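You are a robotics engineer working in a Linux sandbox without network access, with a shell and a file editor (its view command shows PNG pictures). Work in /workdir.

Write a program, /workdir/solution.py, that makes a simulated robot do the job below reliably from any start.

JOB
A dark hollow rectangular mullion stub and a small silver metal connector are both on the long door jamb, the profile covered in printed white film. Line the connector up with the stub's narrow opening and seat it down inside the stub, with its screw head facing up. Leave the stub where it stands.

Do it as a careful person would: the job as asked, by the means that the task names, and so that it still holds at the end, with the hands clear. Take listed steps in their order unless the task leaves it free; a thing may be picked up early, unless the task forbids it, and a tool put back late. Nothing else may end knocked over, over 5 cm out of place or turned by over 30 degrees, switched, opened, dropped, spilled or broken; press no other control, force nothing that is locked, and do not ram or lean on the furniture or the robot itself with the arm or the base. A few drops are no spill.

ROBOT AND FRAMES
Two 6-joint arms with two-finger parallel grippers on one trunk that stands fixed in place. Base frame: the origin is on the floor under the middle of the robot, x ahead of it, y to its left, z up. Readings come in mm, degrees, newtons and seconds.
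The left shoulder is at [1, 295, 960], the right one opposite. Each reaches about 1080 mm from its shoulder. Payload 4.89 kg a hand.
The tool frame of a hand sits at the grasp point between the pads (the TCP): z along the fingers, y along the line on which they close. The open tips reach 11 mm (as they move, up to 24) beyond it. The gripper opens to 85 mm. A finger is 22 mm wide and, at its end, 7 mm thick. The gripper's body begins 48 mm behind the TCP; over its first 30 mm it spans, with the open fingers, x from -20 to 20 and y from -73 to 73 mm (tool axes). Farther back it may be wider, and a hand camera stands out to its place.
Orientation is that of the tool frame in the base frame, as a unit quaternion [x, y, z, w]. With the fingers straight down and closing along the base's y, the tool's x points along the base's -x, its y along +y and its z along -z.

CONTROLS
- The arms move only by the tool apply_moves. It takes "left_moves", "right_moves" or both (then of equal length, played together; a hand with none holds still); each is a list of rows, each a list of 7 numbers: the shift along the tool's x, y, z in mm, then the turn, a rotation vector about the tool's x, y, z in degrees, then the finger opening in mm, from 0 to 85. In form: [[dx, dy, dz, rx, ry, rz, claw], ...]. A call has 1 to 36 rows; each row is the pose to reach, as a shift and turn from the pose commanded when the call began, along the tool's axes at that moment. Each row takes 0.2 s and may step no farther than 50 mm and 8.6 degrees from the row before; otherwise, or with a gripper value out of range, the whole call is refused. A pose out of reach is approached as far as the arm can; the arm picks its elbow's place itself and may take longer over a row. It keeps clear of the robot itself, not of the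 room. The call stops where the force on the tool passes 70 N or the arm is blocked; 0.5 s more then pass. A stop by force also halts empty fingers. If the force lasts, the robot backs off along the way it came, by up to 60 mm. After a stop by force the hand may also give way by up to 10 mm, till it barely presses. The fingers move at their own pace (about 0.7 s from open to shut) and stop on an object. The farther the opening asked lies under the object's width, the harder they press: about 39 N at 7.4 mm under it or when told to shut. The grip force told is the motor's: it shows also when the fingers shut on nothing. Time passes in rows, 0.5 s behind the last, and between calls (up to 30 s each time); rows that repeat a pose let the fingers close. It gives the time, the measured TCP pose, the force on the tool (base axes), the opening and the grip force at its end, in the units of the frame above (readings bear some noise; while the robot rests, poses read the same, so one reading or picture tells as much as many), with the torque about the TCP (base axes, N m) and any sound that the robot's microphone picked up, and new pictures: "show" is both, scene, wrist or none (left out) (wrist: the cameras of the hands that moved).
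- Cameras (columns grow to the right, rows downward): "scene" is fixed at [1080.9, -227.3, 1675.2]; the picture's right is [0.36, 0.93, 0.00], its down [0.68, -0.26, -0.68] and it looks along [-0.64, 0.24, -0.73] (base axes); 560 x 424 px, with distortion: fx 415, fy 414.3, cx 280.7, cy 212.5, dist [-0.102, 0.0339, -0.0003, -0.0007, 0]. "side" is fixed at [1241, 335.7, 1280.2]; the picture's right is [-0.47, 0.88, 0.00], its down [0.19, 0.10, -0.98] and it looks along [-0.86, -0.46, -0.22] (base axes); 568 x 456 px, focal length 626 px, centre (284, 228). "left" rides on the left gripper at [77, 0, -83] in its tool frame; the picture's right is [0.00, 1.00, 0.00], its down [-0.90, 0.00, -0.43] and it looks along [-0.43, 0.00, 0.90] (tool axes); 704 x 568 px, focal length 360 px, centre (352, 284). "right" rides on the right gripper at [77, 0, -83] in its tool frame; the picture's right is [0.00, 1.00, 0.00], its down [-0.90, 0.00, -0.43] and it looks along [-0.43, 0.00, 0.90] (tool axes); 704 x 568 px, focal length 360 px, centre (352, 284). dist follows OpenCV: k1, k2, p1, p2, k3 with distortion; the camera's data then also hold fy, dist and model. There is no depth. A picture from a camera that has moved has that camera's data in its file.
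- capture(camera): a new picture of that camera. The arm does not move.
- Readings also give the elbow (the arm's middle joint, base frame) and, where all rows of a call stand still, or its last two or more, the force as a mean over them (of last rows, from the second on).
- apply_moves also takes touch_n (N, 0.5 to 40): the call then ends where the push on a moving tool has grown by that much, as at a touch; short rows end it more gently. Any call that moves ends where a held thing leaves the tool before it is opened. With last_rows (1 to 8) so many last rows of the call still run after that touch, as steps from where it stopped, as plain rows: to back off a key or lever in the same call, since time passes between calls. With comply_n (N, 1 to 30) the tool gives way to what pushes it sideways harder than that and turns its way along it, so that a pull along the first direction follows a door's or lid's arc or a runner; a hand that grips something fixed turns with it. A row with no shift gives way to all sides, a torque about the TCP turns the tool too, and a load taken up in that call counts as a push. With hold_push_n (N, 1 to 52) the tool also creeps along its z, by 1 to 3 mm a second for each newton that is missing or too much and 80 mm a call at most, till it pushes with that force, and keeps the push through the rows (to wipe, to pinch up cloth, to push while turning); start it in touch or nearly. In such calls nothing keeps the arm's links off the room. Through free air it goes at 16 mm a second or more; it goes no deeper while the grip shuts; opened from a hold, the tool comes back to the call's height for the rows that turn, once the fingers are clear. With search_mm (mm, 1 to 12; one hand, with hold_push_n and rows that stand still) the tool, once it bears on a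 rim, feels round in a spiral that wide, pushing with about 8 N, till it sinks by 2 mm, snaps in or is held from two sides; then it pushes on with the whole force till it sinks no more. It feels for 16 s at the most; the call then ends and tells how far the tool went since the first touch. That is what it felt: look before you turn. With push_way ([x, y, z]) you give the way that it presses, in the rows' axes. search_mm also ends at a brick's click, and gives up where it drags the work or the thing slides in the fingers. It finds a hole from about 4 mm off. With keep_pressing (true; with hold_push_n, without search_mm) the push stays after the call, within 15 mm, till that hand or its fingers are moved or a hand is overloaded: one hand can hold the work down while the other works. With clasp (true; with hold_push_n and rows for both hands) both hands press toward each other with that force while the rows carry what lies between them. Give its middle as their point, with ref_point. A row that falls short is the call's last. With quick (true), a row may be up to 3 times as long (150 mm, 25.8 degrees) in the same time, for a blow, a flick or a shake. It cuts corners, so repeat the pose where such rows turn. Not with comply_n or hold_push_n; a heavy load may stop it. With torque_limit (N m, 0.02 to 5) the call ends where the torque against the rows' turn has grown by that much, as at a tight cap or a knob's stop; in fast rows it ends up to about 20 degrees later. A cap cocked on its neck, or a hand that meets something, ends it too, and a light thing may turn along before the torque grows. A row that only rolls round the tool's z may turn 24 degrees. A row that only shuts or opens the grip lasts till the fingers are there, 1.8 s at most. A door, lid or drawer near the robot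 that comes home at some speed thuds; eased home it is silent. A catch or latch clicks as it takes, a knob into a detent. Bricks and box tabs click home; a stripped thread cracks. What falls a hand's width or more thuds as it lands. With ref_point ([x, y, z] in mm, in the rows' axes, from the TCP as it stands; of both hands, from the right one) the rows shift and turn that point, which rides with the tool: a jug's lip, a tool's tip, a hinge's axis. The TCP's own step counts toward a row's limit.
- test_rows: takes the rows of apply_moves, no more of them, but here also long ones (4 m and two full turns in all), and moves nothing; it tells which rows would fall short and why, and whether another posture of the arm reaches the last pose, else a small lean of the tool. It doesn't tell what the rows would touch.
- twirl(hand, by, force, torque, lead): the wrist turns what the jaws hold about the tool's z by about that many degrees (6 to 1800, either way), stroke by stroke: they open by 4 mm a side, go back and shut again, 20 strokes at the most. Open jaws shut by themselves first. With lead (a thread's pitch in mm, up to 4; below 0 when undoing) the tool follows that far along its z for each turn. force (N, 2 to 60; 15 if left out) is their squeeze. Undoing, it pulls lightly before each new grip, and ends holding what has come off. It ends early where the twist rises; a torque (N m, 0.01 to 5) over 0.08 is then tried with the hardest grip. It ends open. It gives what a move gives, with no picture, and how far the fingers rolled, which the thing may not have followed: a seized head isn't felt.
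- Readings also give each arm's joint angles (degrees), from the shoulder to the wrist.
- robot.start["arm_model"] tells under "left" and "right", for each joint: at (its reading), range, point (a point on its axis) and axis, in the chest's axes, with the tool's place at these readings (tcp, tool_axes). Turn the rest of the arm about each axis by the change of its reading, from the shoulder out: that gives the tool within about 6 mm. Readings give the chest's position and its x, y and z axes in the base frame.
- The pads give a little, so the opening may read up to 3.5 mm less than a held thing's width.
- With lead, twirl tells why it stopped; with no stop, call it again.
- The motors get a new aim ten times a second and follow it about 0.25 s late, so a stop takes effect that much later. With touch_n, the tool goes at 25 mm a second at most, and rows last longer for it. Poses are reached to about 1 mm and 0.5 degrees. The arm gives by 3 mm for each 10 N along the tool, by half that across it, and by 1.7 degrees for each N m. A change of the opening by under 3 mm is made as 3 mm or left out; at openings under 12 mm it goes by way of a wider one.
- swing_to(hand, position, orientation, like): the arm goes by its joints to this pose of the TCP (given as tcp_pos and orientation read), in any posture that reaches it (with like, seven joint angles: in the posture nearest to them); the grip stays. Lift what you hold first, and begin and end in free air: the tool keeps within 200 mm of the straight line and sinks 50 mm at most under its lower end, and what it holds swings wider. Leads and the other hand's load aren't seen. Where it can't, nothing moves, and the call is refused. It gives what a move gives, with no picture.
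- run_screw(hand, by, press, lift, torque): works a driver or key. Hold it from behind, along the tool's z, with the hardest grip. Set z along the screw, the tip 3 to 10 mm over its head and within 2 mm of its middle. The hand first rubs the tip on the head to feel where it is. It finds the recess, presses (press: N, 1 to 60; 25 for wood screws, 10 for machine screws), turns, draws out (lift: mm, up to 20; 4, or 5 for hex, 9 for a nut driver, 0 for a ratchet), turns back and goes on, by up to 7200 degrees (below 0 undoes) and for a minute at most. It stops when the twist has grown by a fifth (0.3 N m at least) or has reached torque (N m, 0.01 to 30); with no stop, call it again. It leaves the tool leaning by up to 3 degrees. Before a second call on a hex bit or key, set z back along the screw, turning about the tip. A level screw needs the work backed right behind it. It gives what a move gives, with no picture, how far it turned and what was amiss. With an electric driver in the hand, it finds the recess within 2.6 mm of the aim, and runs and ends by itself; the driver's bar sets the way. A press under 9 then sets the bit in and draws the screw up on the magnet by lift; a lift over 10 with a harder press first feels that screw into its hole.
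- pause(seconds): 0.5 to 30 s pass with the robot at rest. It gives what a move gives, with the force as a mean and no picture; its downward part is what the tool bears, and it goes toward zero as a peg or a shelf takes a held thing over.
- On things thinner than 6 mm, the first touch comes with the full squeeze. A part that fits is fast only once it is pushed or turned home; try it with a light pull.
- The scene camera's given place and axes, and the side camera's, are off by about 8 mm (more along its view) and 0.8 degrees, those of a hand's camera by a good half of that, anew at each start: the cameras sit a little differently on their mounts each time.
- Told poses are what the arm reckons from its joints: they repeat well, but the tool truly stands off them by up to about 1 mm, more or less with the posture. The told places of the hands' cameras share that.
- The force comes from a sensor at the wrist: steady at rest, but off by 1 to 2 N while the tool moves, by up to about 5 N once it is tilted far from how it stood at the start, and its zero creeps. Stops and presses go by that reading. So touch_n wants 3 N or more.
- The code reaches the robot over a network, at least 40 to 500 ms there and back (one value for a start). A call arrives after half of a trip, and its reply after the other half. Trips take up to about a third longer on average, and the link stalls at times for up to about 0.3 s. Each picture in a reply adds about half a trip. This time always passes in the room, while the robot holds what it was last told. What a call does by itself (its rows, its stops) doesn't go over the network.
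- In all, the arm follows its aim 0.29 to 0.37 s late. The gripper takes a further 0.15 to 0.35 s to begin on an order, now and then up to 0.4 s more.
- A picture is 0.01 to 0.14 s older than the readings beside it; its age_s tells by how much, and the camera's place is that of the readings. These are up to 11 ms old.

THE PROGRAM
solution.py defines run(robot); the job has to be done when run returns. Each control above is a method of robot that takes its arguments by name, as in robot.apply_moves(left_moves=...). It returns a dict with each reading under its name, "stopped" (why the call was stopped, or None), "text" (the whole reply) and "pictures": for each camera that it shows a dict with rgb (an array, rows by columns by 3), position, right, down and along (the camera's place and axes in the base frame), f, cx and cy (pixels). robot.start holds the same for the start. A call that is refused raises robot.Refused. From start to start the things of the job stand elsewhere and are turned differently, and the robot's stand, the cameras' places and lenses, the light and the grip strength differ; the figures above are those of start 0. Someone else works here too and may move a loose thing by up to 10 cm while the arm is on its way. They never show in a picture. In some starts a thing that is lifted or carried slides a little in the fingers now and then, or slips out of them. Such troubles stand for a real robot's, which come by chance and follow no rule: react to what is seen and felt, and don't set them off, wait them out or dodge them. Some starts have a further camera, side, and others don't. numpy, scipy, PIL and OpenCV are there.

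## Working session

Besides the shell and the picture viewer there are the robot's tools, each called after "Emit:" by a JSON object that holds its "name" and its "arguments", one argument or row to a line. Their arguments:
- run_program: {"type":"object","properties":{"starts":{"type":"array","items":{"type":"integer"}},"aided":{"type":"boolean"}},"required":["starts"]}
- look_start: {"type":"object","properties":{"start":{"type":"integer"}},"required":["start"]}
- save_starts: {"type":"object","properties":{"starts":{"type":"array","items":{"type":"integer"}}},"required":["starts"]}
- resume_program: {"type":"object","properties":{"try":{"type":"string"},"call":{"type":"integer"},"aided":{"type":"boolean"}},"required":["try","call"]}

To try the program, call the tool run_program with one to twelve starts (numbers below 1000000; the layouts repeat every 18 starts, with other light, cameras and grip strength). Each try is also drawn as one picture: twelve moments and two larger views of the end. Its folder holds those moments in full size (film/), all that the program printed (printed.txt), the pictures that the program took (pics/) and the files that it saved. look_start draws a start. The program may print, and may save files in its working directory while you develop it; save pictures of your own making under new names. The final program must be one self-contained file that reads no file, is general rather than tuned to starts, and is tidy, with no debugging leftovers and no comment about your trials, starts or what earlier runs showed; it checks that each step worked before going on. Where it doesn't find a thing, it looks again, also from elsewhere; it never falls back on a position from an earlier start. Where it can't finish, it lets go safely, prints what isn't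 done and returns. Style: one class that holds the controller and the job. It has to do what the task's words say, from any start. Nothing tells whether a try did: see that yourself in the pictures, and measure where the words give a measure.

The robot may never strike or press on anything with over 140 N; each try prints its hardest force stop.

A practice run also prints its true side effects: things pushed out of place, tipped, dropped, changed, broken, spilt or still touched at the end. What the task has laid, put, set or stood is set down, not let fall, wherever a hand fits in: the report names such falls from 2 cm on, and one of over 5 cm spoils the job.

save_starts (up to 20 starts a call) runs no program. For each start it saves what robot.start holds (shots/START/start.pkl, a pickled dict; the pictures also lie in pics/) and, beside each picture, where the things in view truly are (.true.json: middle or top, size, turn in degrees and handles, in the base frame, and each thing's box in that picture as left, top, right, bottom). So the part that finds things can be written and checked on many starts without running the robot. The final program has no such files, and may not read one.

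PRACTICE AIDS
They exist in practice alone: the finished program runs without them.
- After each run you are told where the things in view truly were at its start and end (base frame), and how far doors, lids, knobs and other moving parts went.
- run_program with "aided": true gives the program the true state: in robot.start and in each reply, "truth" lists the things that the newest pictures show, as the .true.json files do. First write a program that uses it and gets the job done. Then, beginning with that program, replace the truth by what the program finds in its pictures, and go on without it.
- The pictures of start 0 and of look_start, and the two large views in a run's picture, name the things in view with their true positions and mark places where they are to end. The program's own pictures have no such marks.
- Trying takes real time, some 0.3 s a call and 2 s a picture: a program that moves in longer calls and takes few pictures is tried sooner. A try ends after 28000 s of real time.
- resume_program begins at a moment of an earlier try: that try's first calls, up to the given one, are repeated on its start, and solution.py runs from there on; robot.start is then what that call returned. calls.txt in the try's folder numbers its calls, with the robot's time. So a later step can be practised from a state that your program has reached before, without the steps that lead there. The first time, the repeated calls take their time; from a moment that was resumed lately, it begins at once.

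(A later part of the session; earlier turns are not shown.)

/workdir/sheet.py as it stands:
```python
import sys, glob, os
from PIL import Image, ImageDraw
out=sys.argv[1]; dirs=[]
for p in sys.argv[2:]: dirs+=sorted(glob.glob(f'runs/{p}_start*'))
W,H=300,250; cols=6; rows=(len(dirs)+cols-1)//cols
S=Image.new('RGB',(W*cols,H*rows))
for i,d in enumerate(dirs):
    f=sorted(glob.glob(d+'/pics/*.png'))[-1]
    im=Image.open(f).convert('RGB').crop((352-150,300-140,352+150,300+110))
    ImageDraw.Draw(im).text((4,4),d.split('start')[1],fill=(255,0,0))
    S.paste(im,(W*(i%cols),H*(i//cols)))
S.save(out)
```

Emit:
{"name": "run_program", "arguments": {
  "starts": [720012,720013,720014,720015,720016,720017,720006,720007,720008,720009],
  "aided": false
}}

```text
start 720012: the program ran to its end; ended at 82 s after 37 calls; force stops 0; side effects: none; picture: runs/031_start720012/film.png
truly, at the start (base frame, mm): mullion connector middle [759.0, -12.0, 990.0], turned -84.0 degrees; short mullion stub bore top [544.0, 23.0, 975.0], turned -91.0 degrees; short mullion stub middle [544.0, 19.0, 997.0], turned -91.0 degrees; jamb end channel middle [524.0, -2.0, 959.0], slid to 7.0 (shut 0.0, open 20.0); first connector near cheek middle [741.0, -14.0, 992.0], slid to 3.2 (shut 0.0, open 3.0); first connector screw middle [759.0, -12.0, 1004.0], turned to 1800.0 degrees (shut 0.0, open 1800.0); driver bit middle [533.0, -377.0, 810.0], turned 4.0 degrees; first connector far cheek middle [777.0, -10.0, 992.0], slid to 3.2 (shut 0.0, open 3.0); short black offcut middle [584.0, -372.0, 812.0], turned 16.0 degrees; driver bit middle [533.0, -388.0, 810.0], turned 4.0 degrees; small bit box middle [533.0, -383.0, 807.0], turned -86.0 degrees; tall white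 offcut middle [561.0, -419.0, 815.0], turned -71.0 degrees; teal tapping block middle [616.0, -389.0, 813.0], turned -70.0 degrees; long grey offcut middle [425.0, -401.0, 805.0], turned -80.0 degrees; tall white offcut middle [577.0, -446.0, 815.0], turned -71.0 degrees
truly, at the end (base frame, mm): mullion connector middle [544.0, 22.0, 990.0], turned -91.0 degrees; short mullion stub bore top [544.0, 23.0, 975.0], turned -91.0 degrees
truly, parts that move: jamb end channel slides from 0 (shut) to 20 (open) mm: 7 at the start, 7 to 7 on the way, 7 at the end; first connector near cheek slides from 0 (shut) to 3 (open) mm: 3.2 at the start, 3.2 to 3.2 on the way, 3.2 at the end; first connector screw turns from 0 (shut) to 1800 (open) degrees: 1800 at the start, 1800 to 1800 on the way, 1800 at the end; first connector far cheek slides from 0 (shut) to 3 (open) mm: 3.2 at the start, 3.2 to 3.2 on the way, 3.2 at the end
The connector is seated in the stub, screw head up.

start 720013: the program ran to its end; ended at 124 s after 59 calls; force stops 0; side effects: none; picture: runs/031_start720013/film.png
truly, at the start (base frame, mm): mullion connector middle [940.0, 3.0, 990.0], turned -85.0 degrees; short mullion stub bore top [703.0, 18.0, 975.0], turned 1.0 degrees; jamb end channel middle [574.0, -2.0, 959.0], slid to 7.0 (shut 0.0, open 20.0)
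truly, at the end (base frame, mm): mullion connector middle [705.0, 18.0, 990.0], turned 1.0 degrees; short mullion stub bore top [704.0, 18.0, 975.0], turned 1.0 degrees
truly, parts that move: jamb end channel slides from 0 (shut) to 20 (open) mm: 7 at the start, 7 to 7 on the way, 7 at the end; first connector near cheek slides from 0 (shut) to 3 (open) mm: 3.2 at the start, 3.2 to 3.2 on the way, 3.2 at the end; first connector screw turns from 0 (shut) to 1800 (open) degrees: 1800 at the start, 1800 to 1800 on the way, 1800 at the end; first connector far cheek slides from 0 (shut) to 3 (open) mm: 3.2 at the start, 3.2 to 3.2 on the way, 3.2 at the end
The connector is seated in the stub, screw head up.

start 720014: the program ran to its end; ended at 122 s after 60 calls; force stops 0; side effects: none; picture: runs/031_start720014/film.png
truly, at the start (base frame, mm): mullion connector middle [960.0, 79.0, 990.0], turned -83.0 degrees; short mullion stub bore top [840.0, 60.0, 975.0], turned -156.0 degrees; jamb end channel middle [524.0, 48.0, 959.0], slid to 7.0 (shut 0.0, open 20.0); short mullion stub middle [836.0, 58.0, 997.0], turned -156.0 degrees
truly, at the end (base frame, mm): mullion connector middle [839.0, 59.0, 990.0], turned 24.0 degrees; short mullion stub bore top [839.0, 60.0, 975.0], turned -156.0 degrees
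truly, parts that move: jamb end channel slides from 0 (shut) to 20 (open) mm: 7 at the start, 7 to 7 on the way, 7 at the end; first connector near cheek slides from 0 (shut) to 3 (open) mm: 3.2 at the start, 3.2 to 3.2 on the way, 3.2 at the end; first connector screw turns from 0 (shut) to 1800 (open) degrees: 1800 at the start, 1800 to 1800 on the way, 1800 at the end; first connector far cheek slides from 0 (shut) to 3 (open) mm: 3.2 at the start, 3.2 to 3.2 on the way, 3.2 at the end
The connector is seated in the stub, screw head up.

start 720015: the program ran to its end; ended at 112 s after 57 calls; force stops 0; side effects: none; picture: runs/031_start720015/film.png
truly, at the start (base frame, mm): mullion connector middle [946.0, 69.0, 990.0], turned 122.0 degrees; short mullion stub bore top [651.0, 57.0, 975.0], turned -148.0 degrees; jamb end channel middle [574.0, 48.0, 959.0], slid to 7.0 (shut 0.0, open 20.0); short mullion stub middle [648.0, 55.0, 997.0], turned -148.0 degrees
truly, at the end (base frame, mm): mullion connector middle [651.0, 56.0, 990.0], turned 31.0 degrees; short mullion stub bore top [651.0, 57.0, 975.0], turned -148.0 degrees
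truly, parts that move: jamb end channel slides from 0 (shut) to 20 (open) mm: 7 at the start, 7 to 7 on the way, 7 at the end; first connector far cheek slides from 0 (shut) to 3 (open) mm: 3.2 at the start, 3.2 to 3.2 on the way, 3.2 at the end; first connector screw turns from 0 (shut) to 1800 (open) degrees: 1800 at the start, 1800 to 1800 on the way, 1800 at the end; first connector near cheek slides from 0 (shut) to 3 (open) mm: 3.2 at the start, 3.2 to 3.2 on the way, 3.2 at the end
The connector is seated in the stub, screw head up.

start 720016: the program ran to its end; ended at 175 s after 82 calls; force stops 0; side effects: none; picture: runs/031_start720016/film.png
truly, at the start (base frame, mm): mullion connector middle [968.0, 10.0, 990.0], turned 103.0 degrees; short mullion stub bore top [640.0, 4.0, 975.0], turned 7.0 degrees; short mullion stub middle [644.0, 5.0, 997.0], turned 7.0 degrees; jamb end channel middle [524.0, -2.0, 959.0], slid to 7.0 (shut 0.0, open 20.0)
truly, at the end (base frame, mm): mullion connector middle [642.0, 5.0, 990.0], turned -173.0 degrees; short mullion stub bore top [642.0, 5.0, 975.0], turned 7.0 degrees
truly, parts that move: jamb end channel slides from 0 (shut) to 20 (open) mm: 7 at the start, 7 to 7 on the way, 7 at the end; first connector far cheek slides from 0 (shut) to 3 (open) mm: 3.2 at the start, 3.2 to 3.2 on the way, 3.2 at the end; first connector screw turns from 0 (shut) to 1800 (open) degrees: 1800 at the start, 1800 to 1800 on the way, 1800 at the end; first connector near cheek slides from 0 (shut) to 3 (open) mm: 3.2 at the start, 3.2 to 3.2 on the way, 3.2 at the end; first connector screw shank slides from 0 (shut) to 4 (open) mm: 4 at the start, 4 to 4 on the way, 4 at the end
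Setback: the connector slipped out of the fingers.
The connector is seated in the stub, screw head up.

start 720017: the program ran to its end; ended at 117 s after 57 calls; force stops 0; side effects: none; picture: runs/031_start720017/film.png
truly, at the start (base frame, mm): mullion connector middle [959.0, 38.0, 990.0], turned -11.0 degrees; short mullion stub bore top [611.0, -20.0, 975.0], turned 180.0 degrees; short mullion stub middle [607.0, -20.0, 997.0], turned 180.0 degrees; jamb end channel middle [524.0, -2.0, 959.0], slid to 7.0 (shut 0.0, open 20.0)
truly, at the end (base frame, mm): mullion connector middle [609.0, -20.0, 990.0], turned 0.0 degrees; short mullion stub bore top [610.0, -20.0, 975.0], turned -180.0 degrees
truly, parts that move: jamb end channel slides from 0 (shut) to 20 (open) mm: 7 at the start, 7 to 7 on the way, 7 at the end; first connector near cheek slides from 0 (shut) to 3 (open) mm: 3.2 at the start, 3.2 to 3.2 on the way, 3.2 at the end; first connector screw turns from 0 (shut) to 1800 (open) degrees: 1800 at the start, 1800 to 1800 on the way, 1800 at the end; first connector far cheek slides from 0 (shut) to 3 (open) mm: 3.2 at the start, 3.2 to 3.2 on the way, 3.2 at the end; first connector screw shank slides from 0 (shut) to 4 (open) mm: 4 at the start, 4 to 4 on the way, 4 at the end
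The connector is seated in the stub, screw head up.

start 720006: the program ran to its end; ended at 80 s after 38 calls; force stops 0; side effects: none; picture: runs/031_start720006/film.png
truly, at the start (base frame, mm): mullion connector middle [905.0, 41.0, 990.0], turned -116.0 degrees; short mullion stub bore top [698.0, 61.0, 975.0], turned -73.0 degrees; jamb end channel middle [524.0, 48.0, 959.0], slid to 7.0 (shut 0.0, open 20.0); short mullion stub middle [699.0, 57.0, 997.0], turned -73.0 degrees
truly, at the end (base frame, mm): mullion connector middle [698.0, 59.0, 990.0], turned -73.0 degrees; short mullion stub bore top [698.0, 61.0, 975.0], turned -73.0 degrees
truly, parts that move: jamb end channel slides from 0 (shut) to 20 (open) mm: 7 at the start, 7 to 7 on the way, 7 at the end; first connector near cheek slides from 0 (shut) to 3 (open) mm: 3.2 at the start, 3.2 to 3.2 on the way, 3.2 at the end; first connector screw turns from 0 (shut) to 1800 (open) degrees: 1800 at the start, 1800 to 1800 on the way, 1800 at the end; first connector far cheek slides from 0 (shut) to 3 (open) mm: 3.2 at the start, 3.2 to 3.2 on the way, 3.2 at the end; first connector screw shank slides from 0 (shut) to 4 (open) mm: 4 at the start, 4 to 4 on the way, 4 at the end
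The connector is seated in the stub, screw head up.

start 720007: the program ran to its end; ended at 212 s after 97 calls; force stops 0; side effects: none; picture: runs/031_start720007/film.png
truly, at the start (base frame, mm): mullion connector middle [902.0, -39.0, 990.0], turned -157.0 degrees; short mullion stub bore top [747.0, -52.0, 975.0], turned 84.0 degrees; jamb end channel middle [524.0, -52.0, 959.0], slid to 7.0 (shut 0.0, open 20.0); short mullion stub middle [747.0, -48.0, 997.0], turned 84.0 degrees
truly, at the end (base frame, mm): mullion connector middle [747.0, -51.0, 990.0], turned -96.0 degrees; short mullion stub bore top [746.0, -51.0, 975.0], turned 84.0 degrees
truly, parts that move: jamb end channel slides from 0 (shut) to 20 (open) mm: 7 at the start, 7 to 7 on the way, 7 at the end; first connector screw turns from 0 (shut) to 1800 (open) degrees: 1800 at the start, 1800 to 1800 on the way, 1800 at the end; first connector near cheek slides from 0 (shut) to 3 (open) mm: 3.2 at the start, 3.2 to 3.2 on the way, 3.2 at the end; first connector far cheek slides from 0 (shut) to 3 (open) mm: 3.2 at the start, 3.2 to 3.2 on the way, 3.2 at the end; first connector screw shank slides from 0 (shut) to 4 (open) mm: 4 at the start, 4 to 4 on the way, 4 at the end
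Setback: the connector slipped out of the fingers.
Setback: the connector does not sit square in the fingers.
The connector is seated in the stub, screw head up.

start 720008: the program ran to its end; ended at 121 s after 60 calls; force stops 0; side effects: none; picture: runs/031_start720008/film.png
truly, at the start (base frame, mm): mullion connector middle [900.0, -27.0, 990.0], turned 166.0 degrees; short mullion stub bore top [631.0, -5.0, 975.0], turned -21.0 degrees; short mullion stub middle [635.0, -6.0, 997.0], turned -21.0 degrees; jamb end channel middle [524.0, -2.0, 959.0], slid to 7.0 (shut 0.0, open 20.0); driver bit middle [533.0, -377.0, 810.0], turned 4.0 degrees; driver bit middle [533.0, -388.0, 810.0], turned 4.0 degrees; short black offcut middle [584.0, -372.0, 812.0], turned 16.0 degrees; small bit box middle [533.0, -383.0, 807.0], turned -86.0 degrees; tall white offcut middle [561.0, -419.0, 815.0], turned -71.0 degrees; teal tapping block middle [616.0, -389.0, 813.0], turned -70.0 degrees; long grey offcut middle [425.0, -401.0, 805.0], turned -80.0 degrees; tall white offcut middle [577.0, -446.0, 815.0], turned -71.0 degrees; steel air screwdriver direction switch middle [512.0, -436.0, 802.0], slid to 0.0 (shut 0.0, open 12.0); steel air screwdriver middle [419.0, -498.0, 834.0], turned -72.0 degrees; long screw middle [591.0, -478.0, 828.0], turned 17.0 degrees
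truly, at the end (base frame, mm): mullion connector middle [632.0, -5.0, 990.0], turned 159.0 degrees; short mullion stub bore top [632.0, -5.0, 975.0], turned -21.0 degrees
truly, parts that move: jamb end channel slides from 0 (shut) to 20 (open) mm: 7 at the start, 7 to 7 on the way, 7 at the end; steel air screwdriver direction switch slides from 0 (shut) to 12 (open) mm: 0 at the start, 0 to 0 on the way, 0 at the end; first connector far cheek slides from 0 (shut) to 3 (open) mm: 3.2 at the start, 3.2 to 3.2 on the way, 3.2 at the end; first connector screw turns from 0 (shut) to 1800 (open) degrees: 1800 at the start, 1800 to 1800 on the way, 1800 at the end; first connector near cheek slides from 0 (shut) to 3 (open) mm: 3.2 at the start, 3.2 to 3.2 on the way, 3.2 at the end
The connector is seated in the stub, screw head up.

start 720009: the program ran to its end; ended at 76 s after 37 calls; force stops 0; side effects: none; picture: runs/031_start720009/film.png
truly, at the start (base frame, mm): mullion connector middle [878.0, -36.0, 990.0], turned -27.0 degrees; short mullion stub bore top [737.0, -34.0, 975.0], turned -75.0 degrees; jamb end channel middle [524.0, -52.0, 959.0], slid to 7.0 (shut 0.0, open 20.0); short mullion stub middle [738.0, -38.0, 997.0], turned -75.0 degrees
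truly, at the end (base frame, mm): mullion connector middle [737.0, -35.0, 990.0], turned -75.0 degrees; short mullion stub bore top [737.0, -35.0, 975.0], turned -74.0 degrees
truly, parts that move: jamb end channel slides from 0 (shut) to 20 (open) mm: 7 at the start, 7 to 7 on the way, 7 at the end; first connector near cheek slides from 0 (shut) to 3 (open) mm: 3.2 at the start, 3.2 to 3.2 on the way, 3.2 at the end; first connector screw turns from 0 (shut) to 1800 (open) degrees: 1800 at the start, 1800 to 1800 on the way, 1800 at the end; first connector far cheek slides from 0 (shut) to 3 (open) mm: 3.2 at the start, 3.2 to 3.2 on the way, 3.2 at the end; first connector screw shank slides from 0 (shut) to 4 (open) mm: 4 at the start, 4 to 4 on the way, 4 at the end
The connector is seated in the stub, screw head up.
```

```bash
cd /workdir && python sheet.py ends3.png 031 && cmp solution.py final_ok.py && echo final-unchanged; for r in 026 027 028 029 031; do cat runs/${r}_start*/printed.txt; done | sort | uniq -c; grep -l slipped runs/{026,027,028,029,031}_start*/printed.txt | wc -l
```

```text
final-unchanged
      1 Setback: the connector does not sit square in the fingers.
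     15 Setback: the connector slipped out of the fingers.
     52 The connector is seated in the stub, screw head up.
12
```

View /workdir/ends3.png

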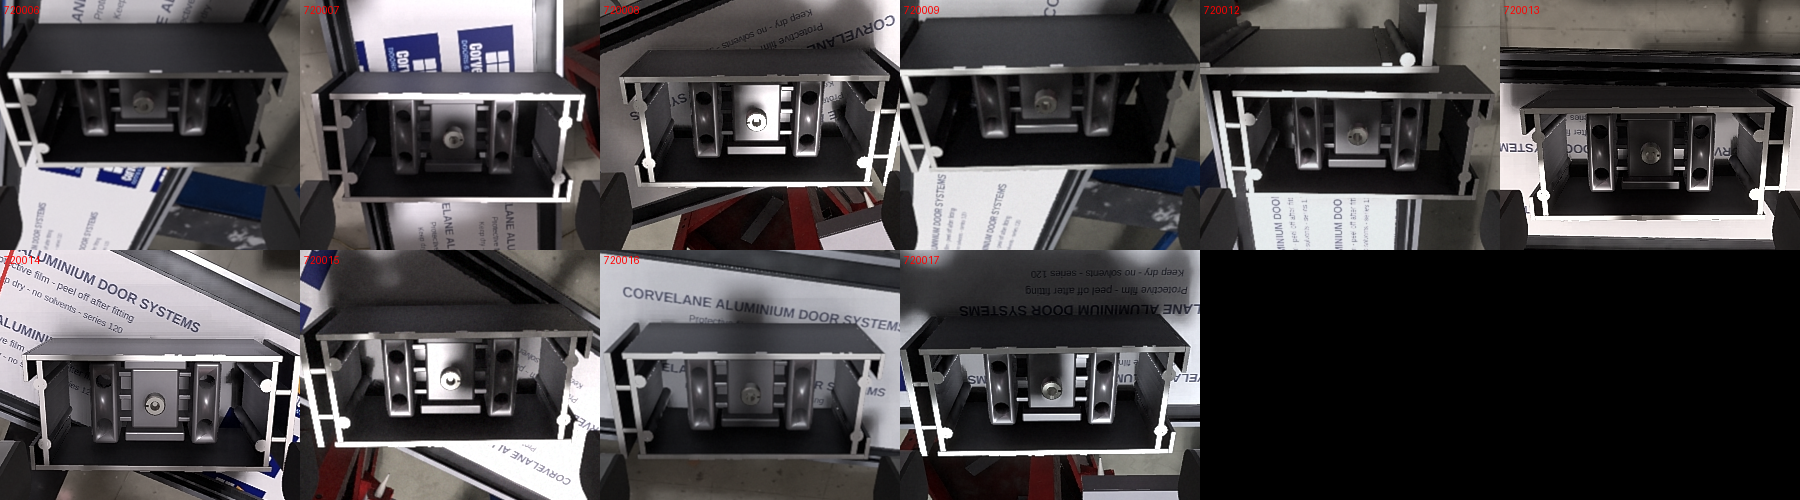

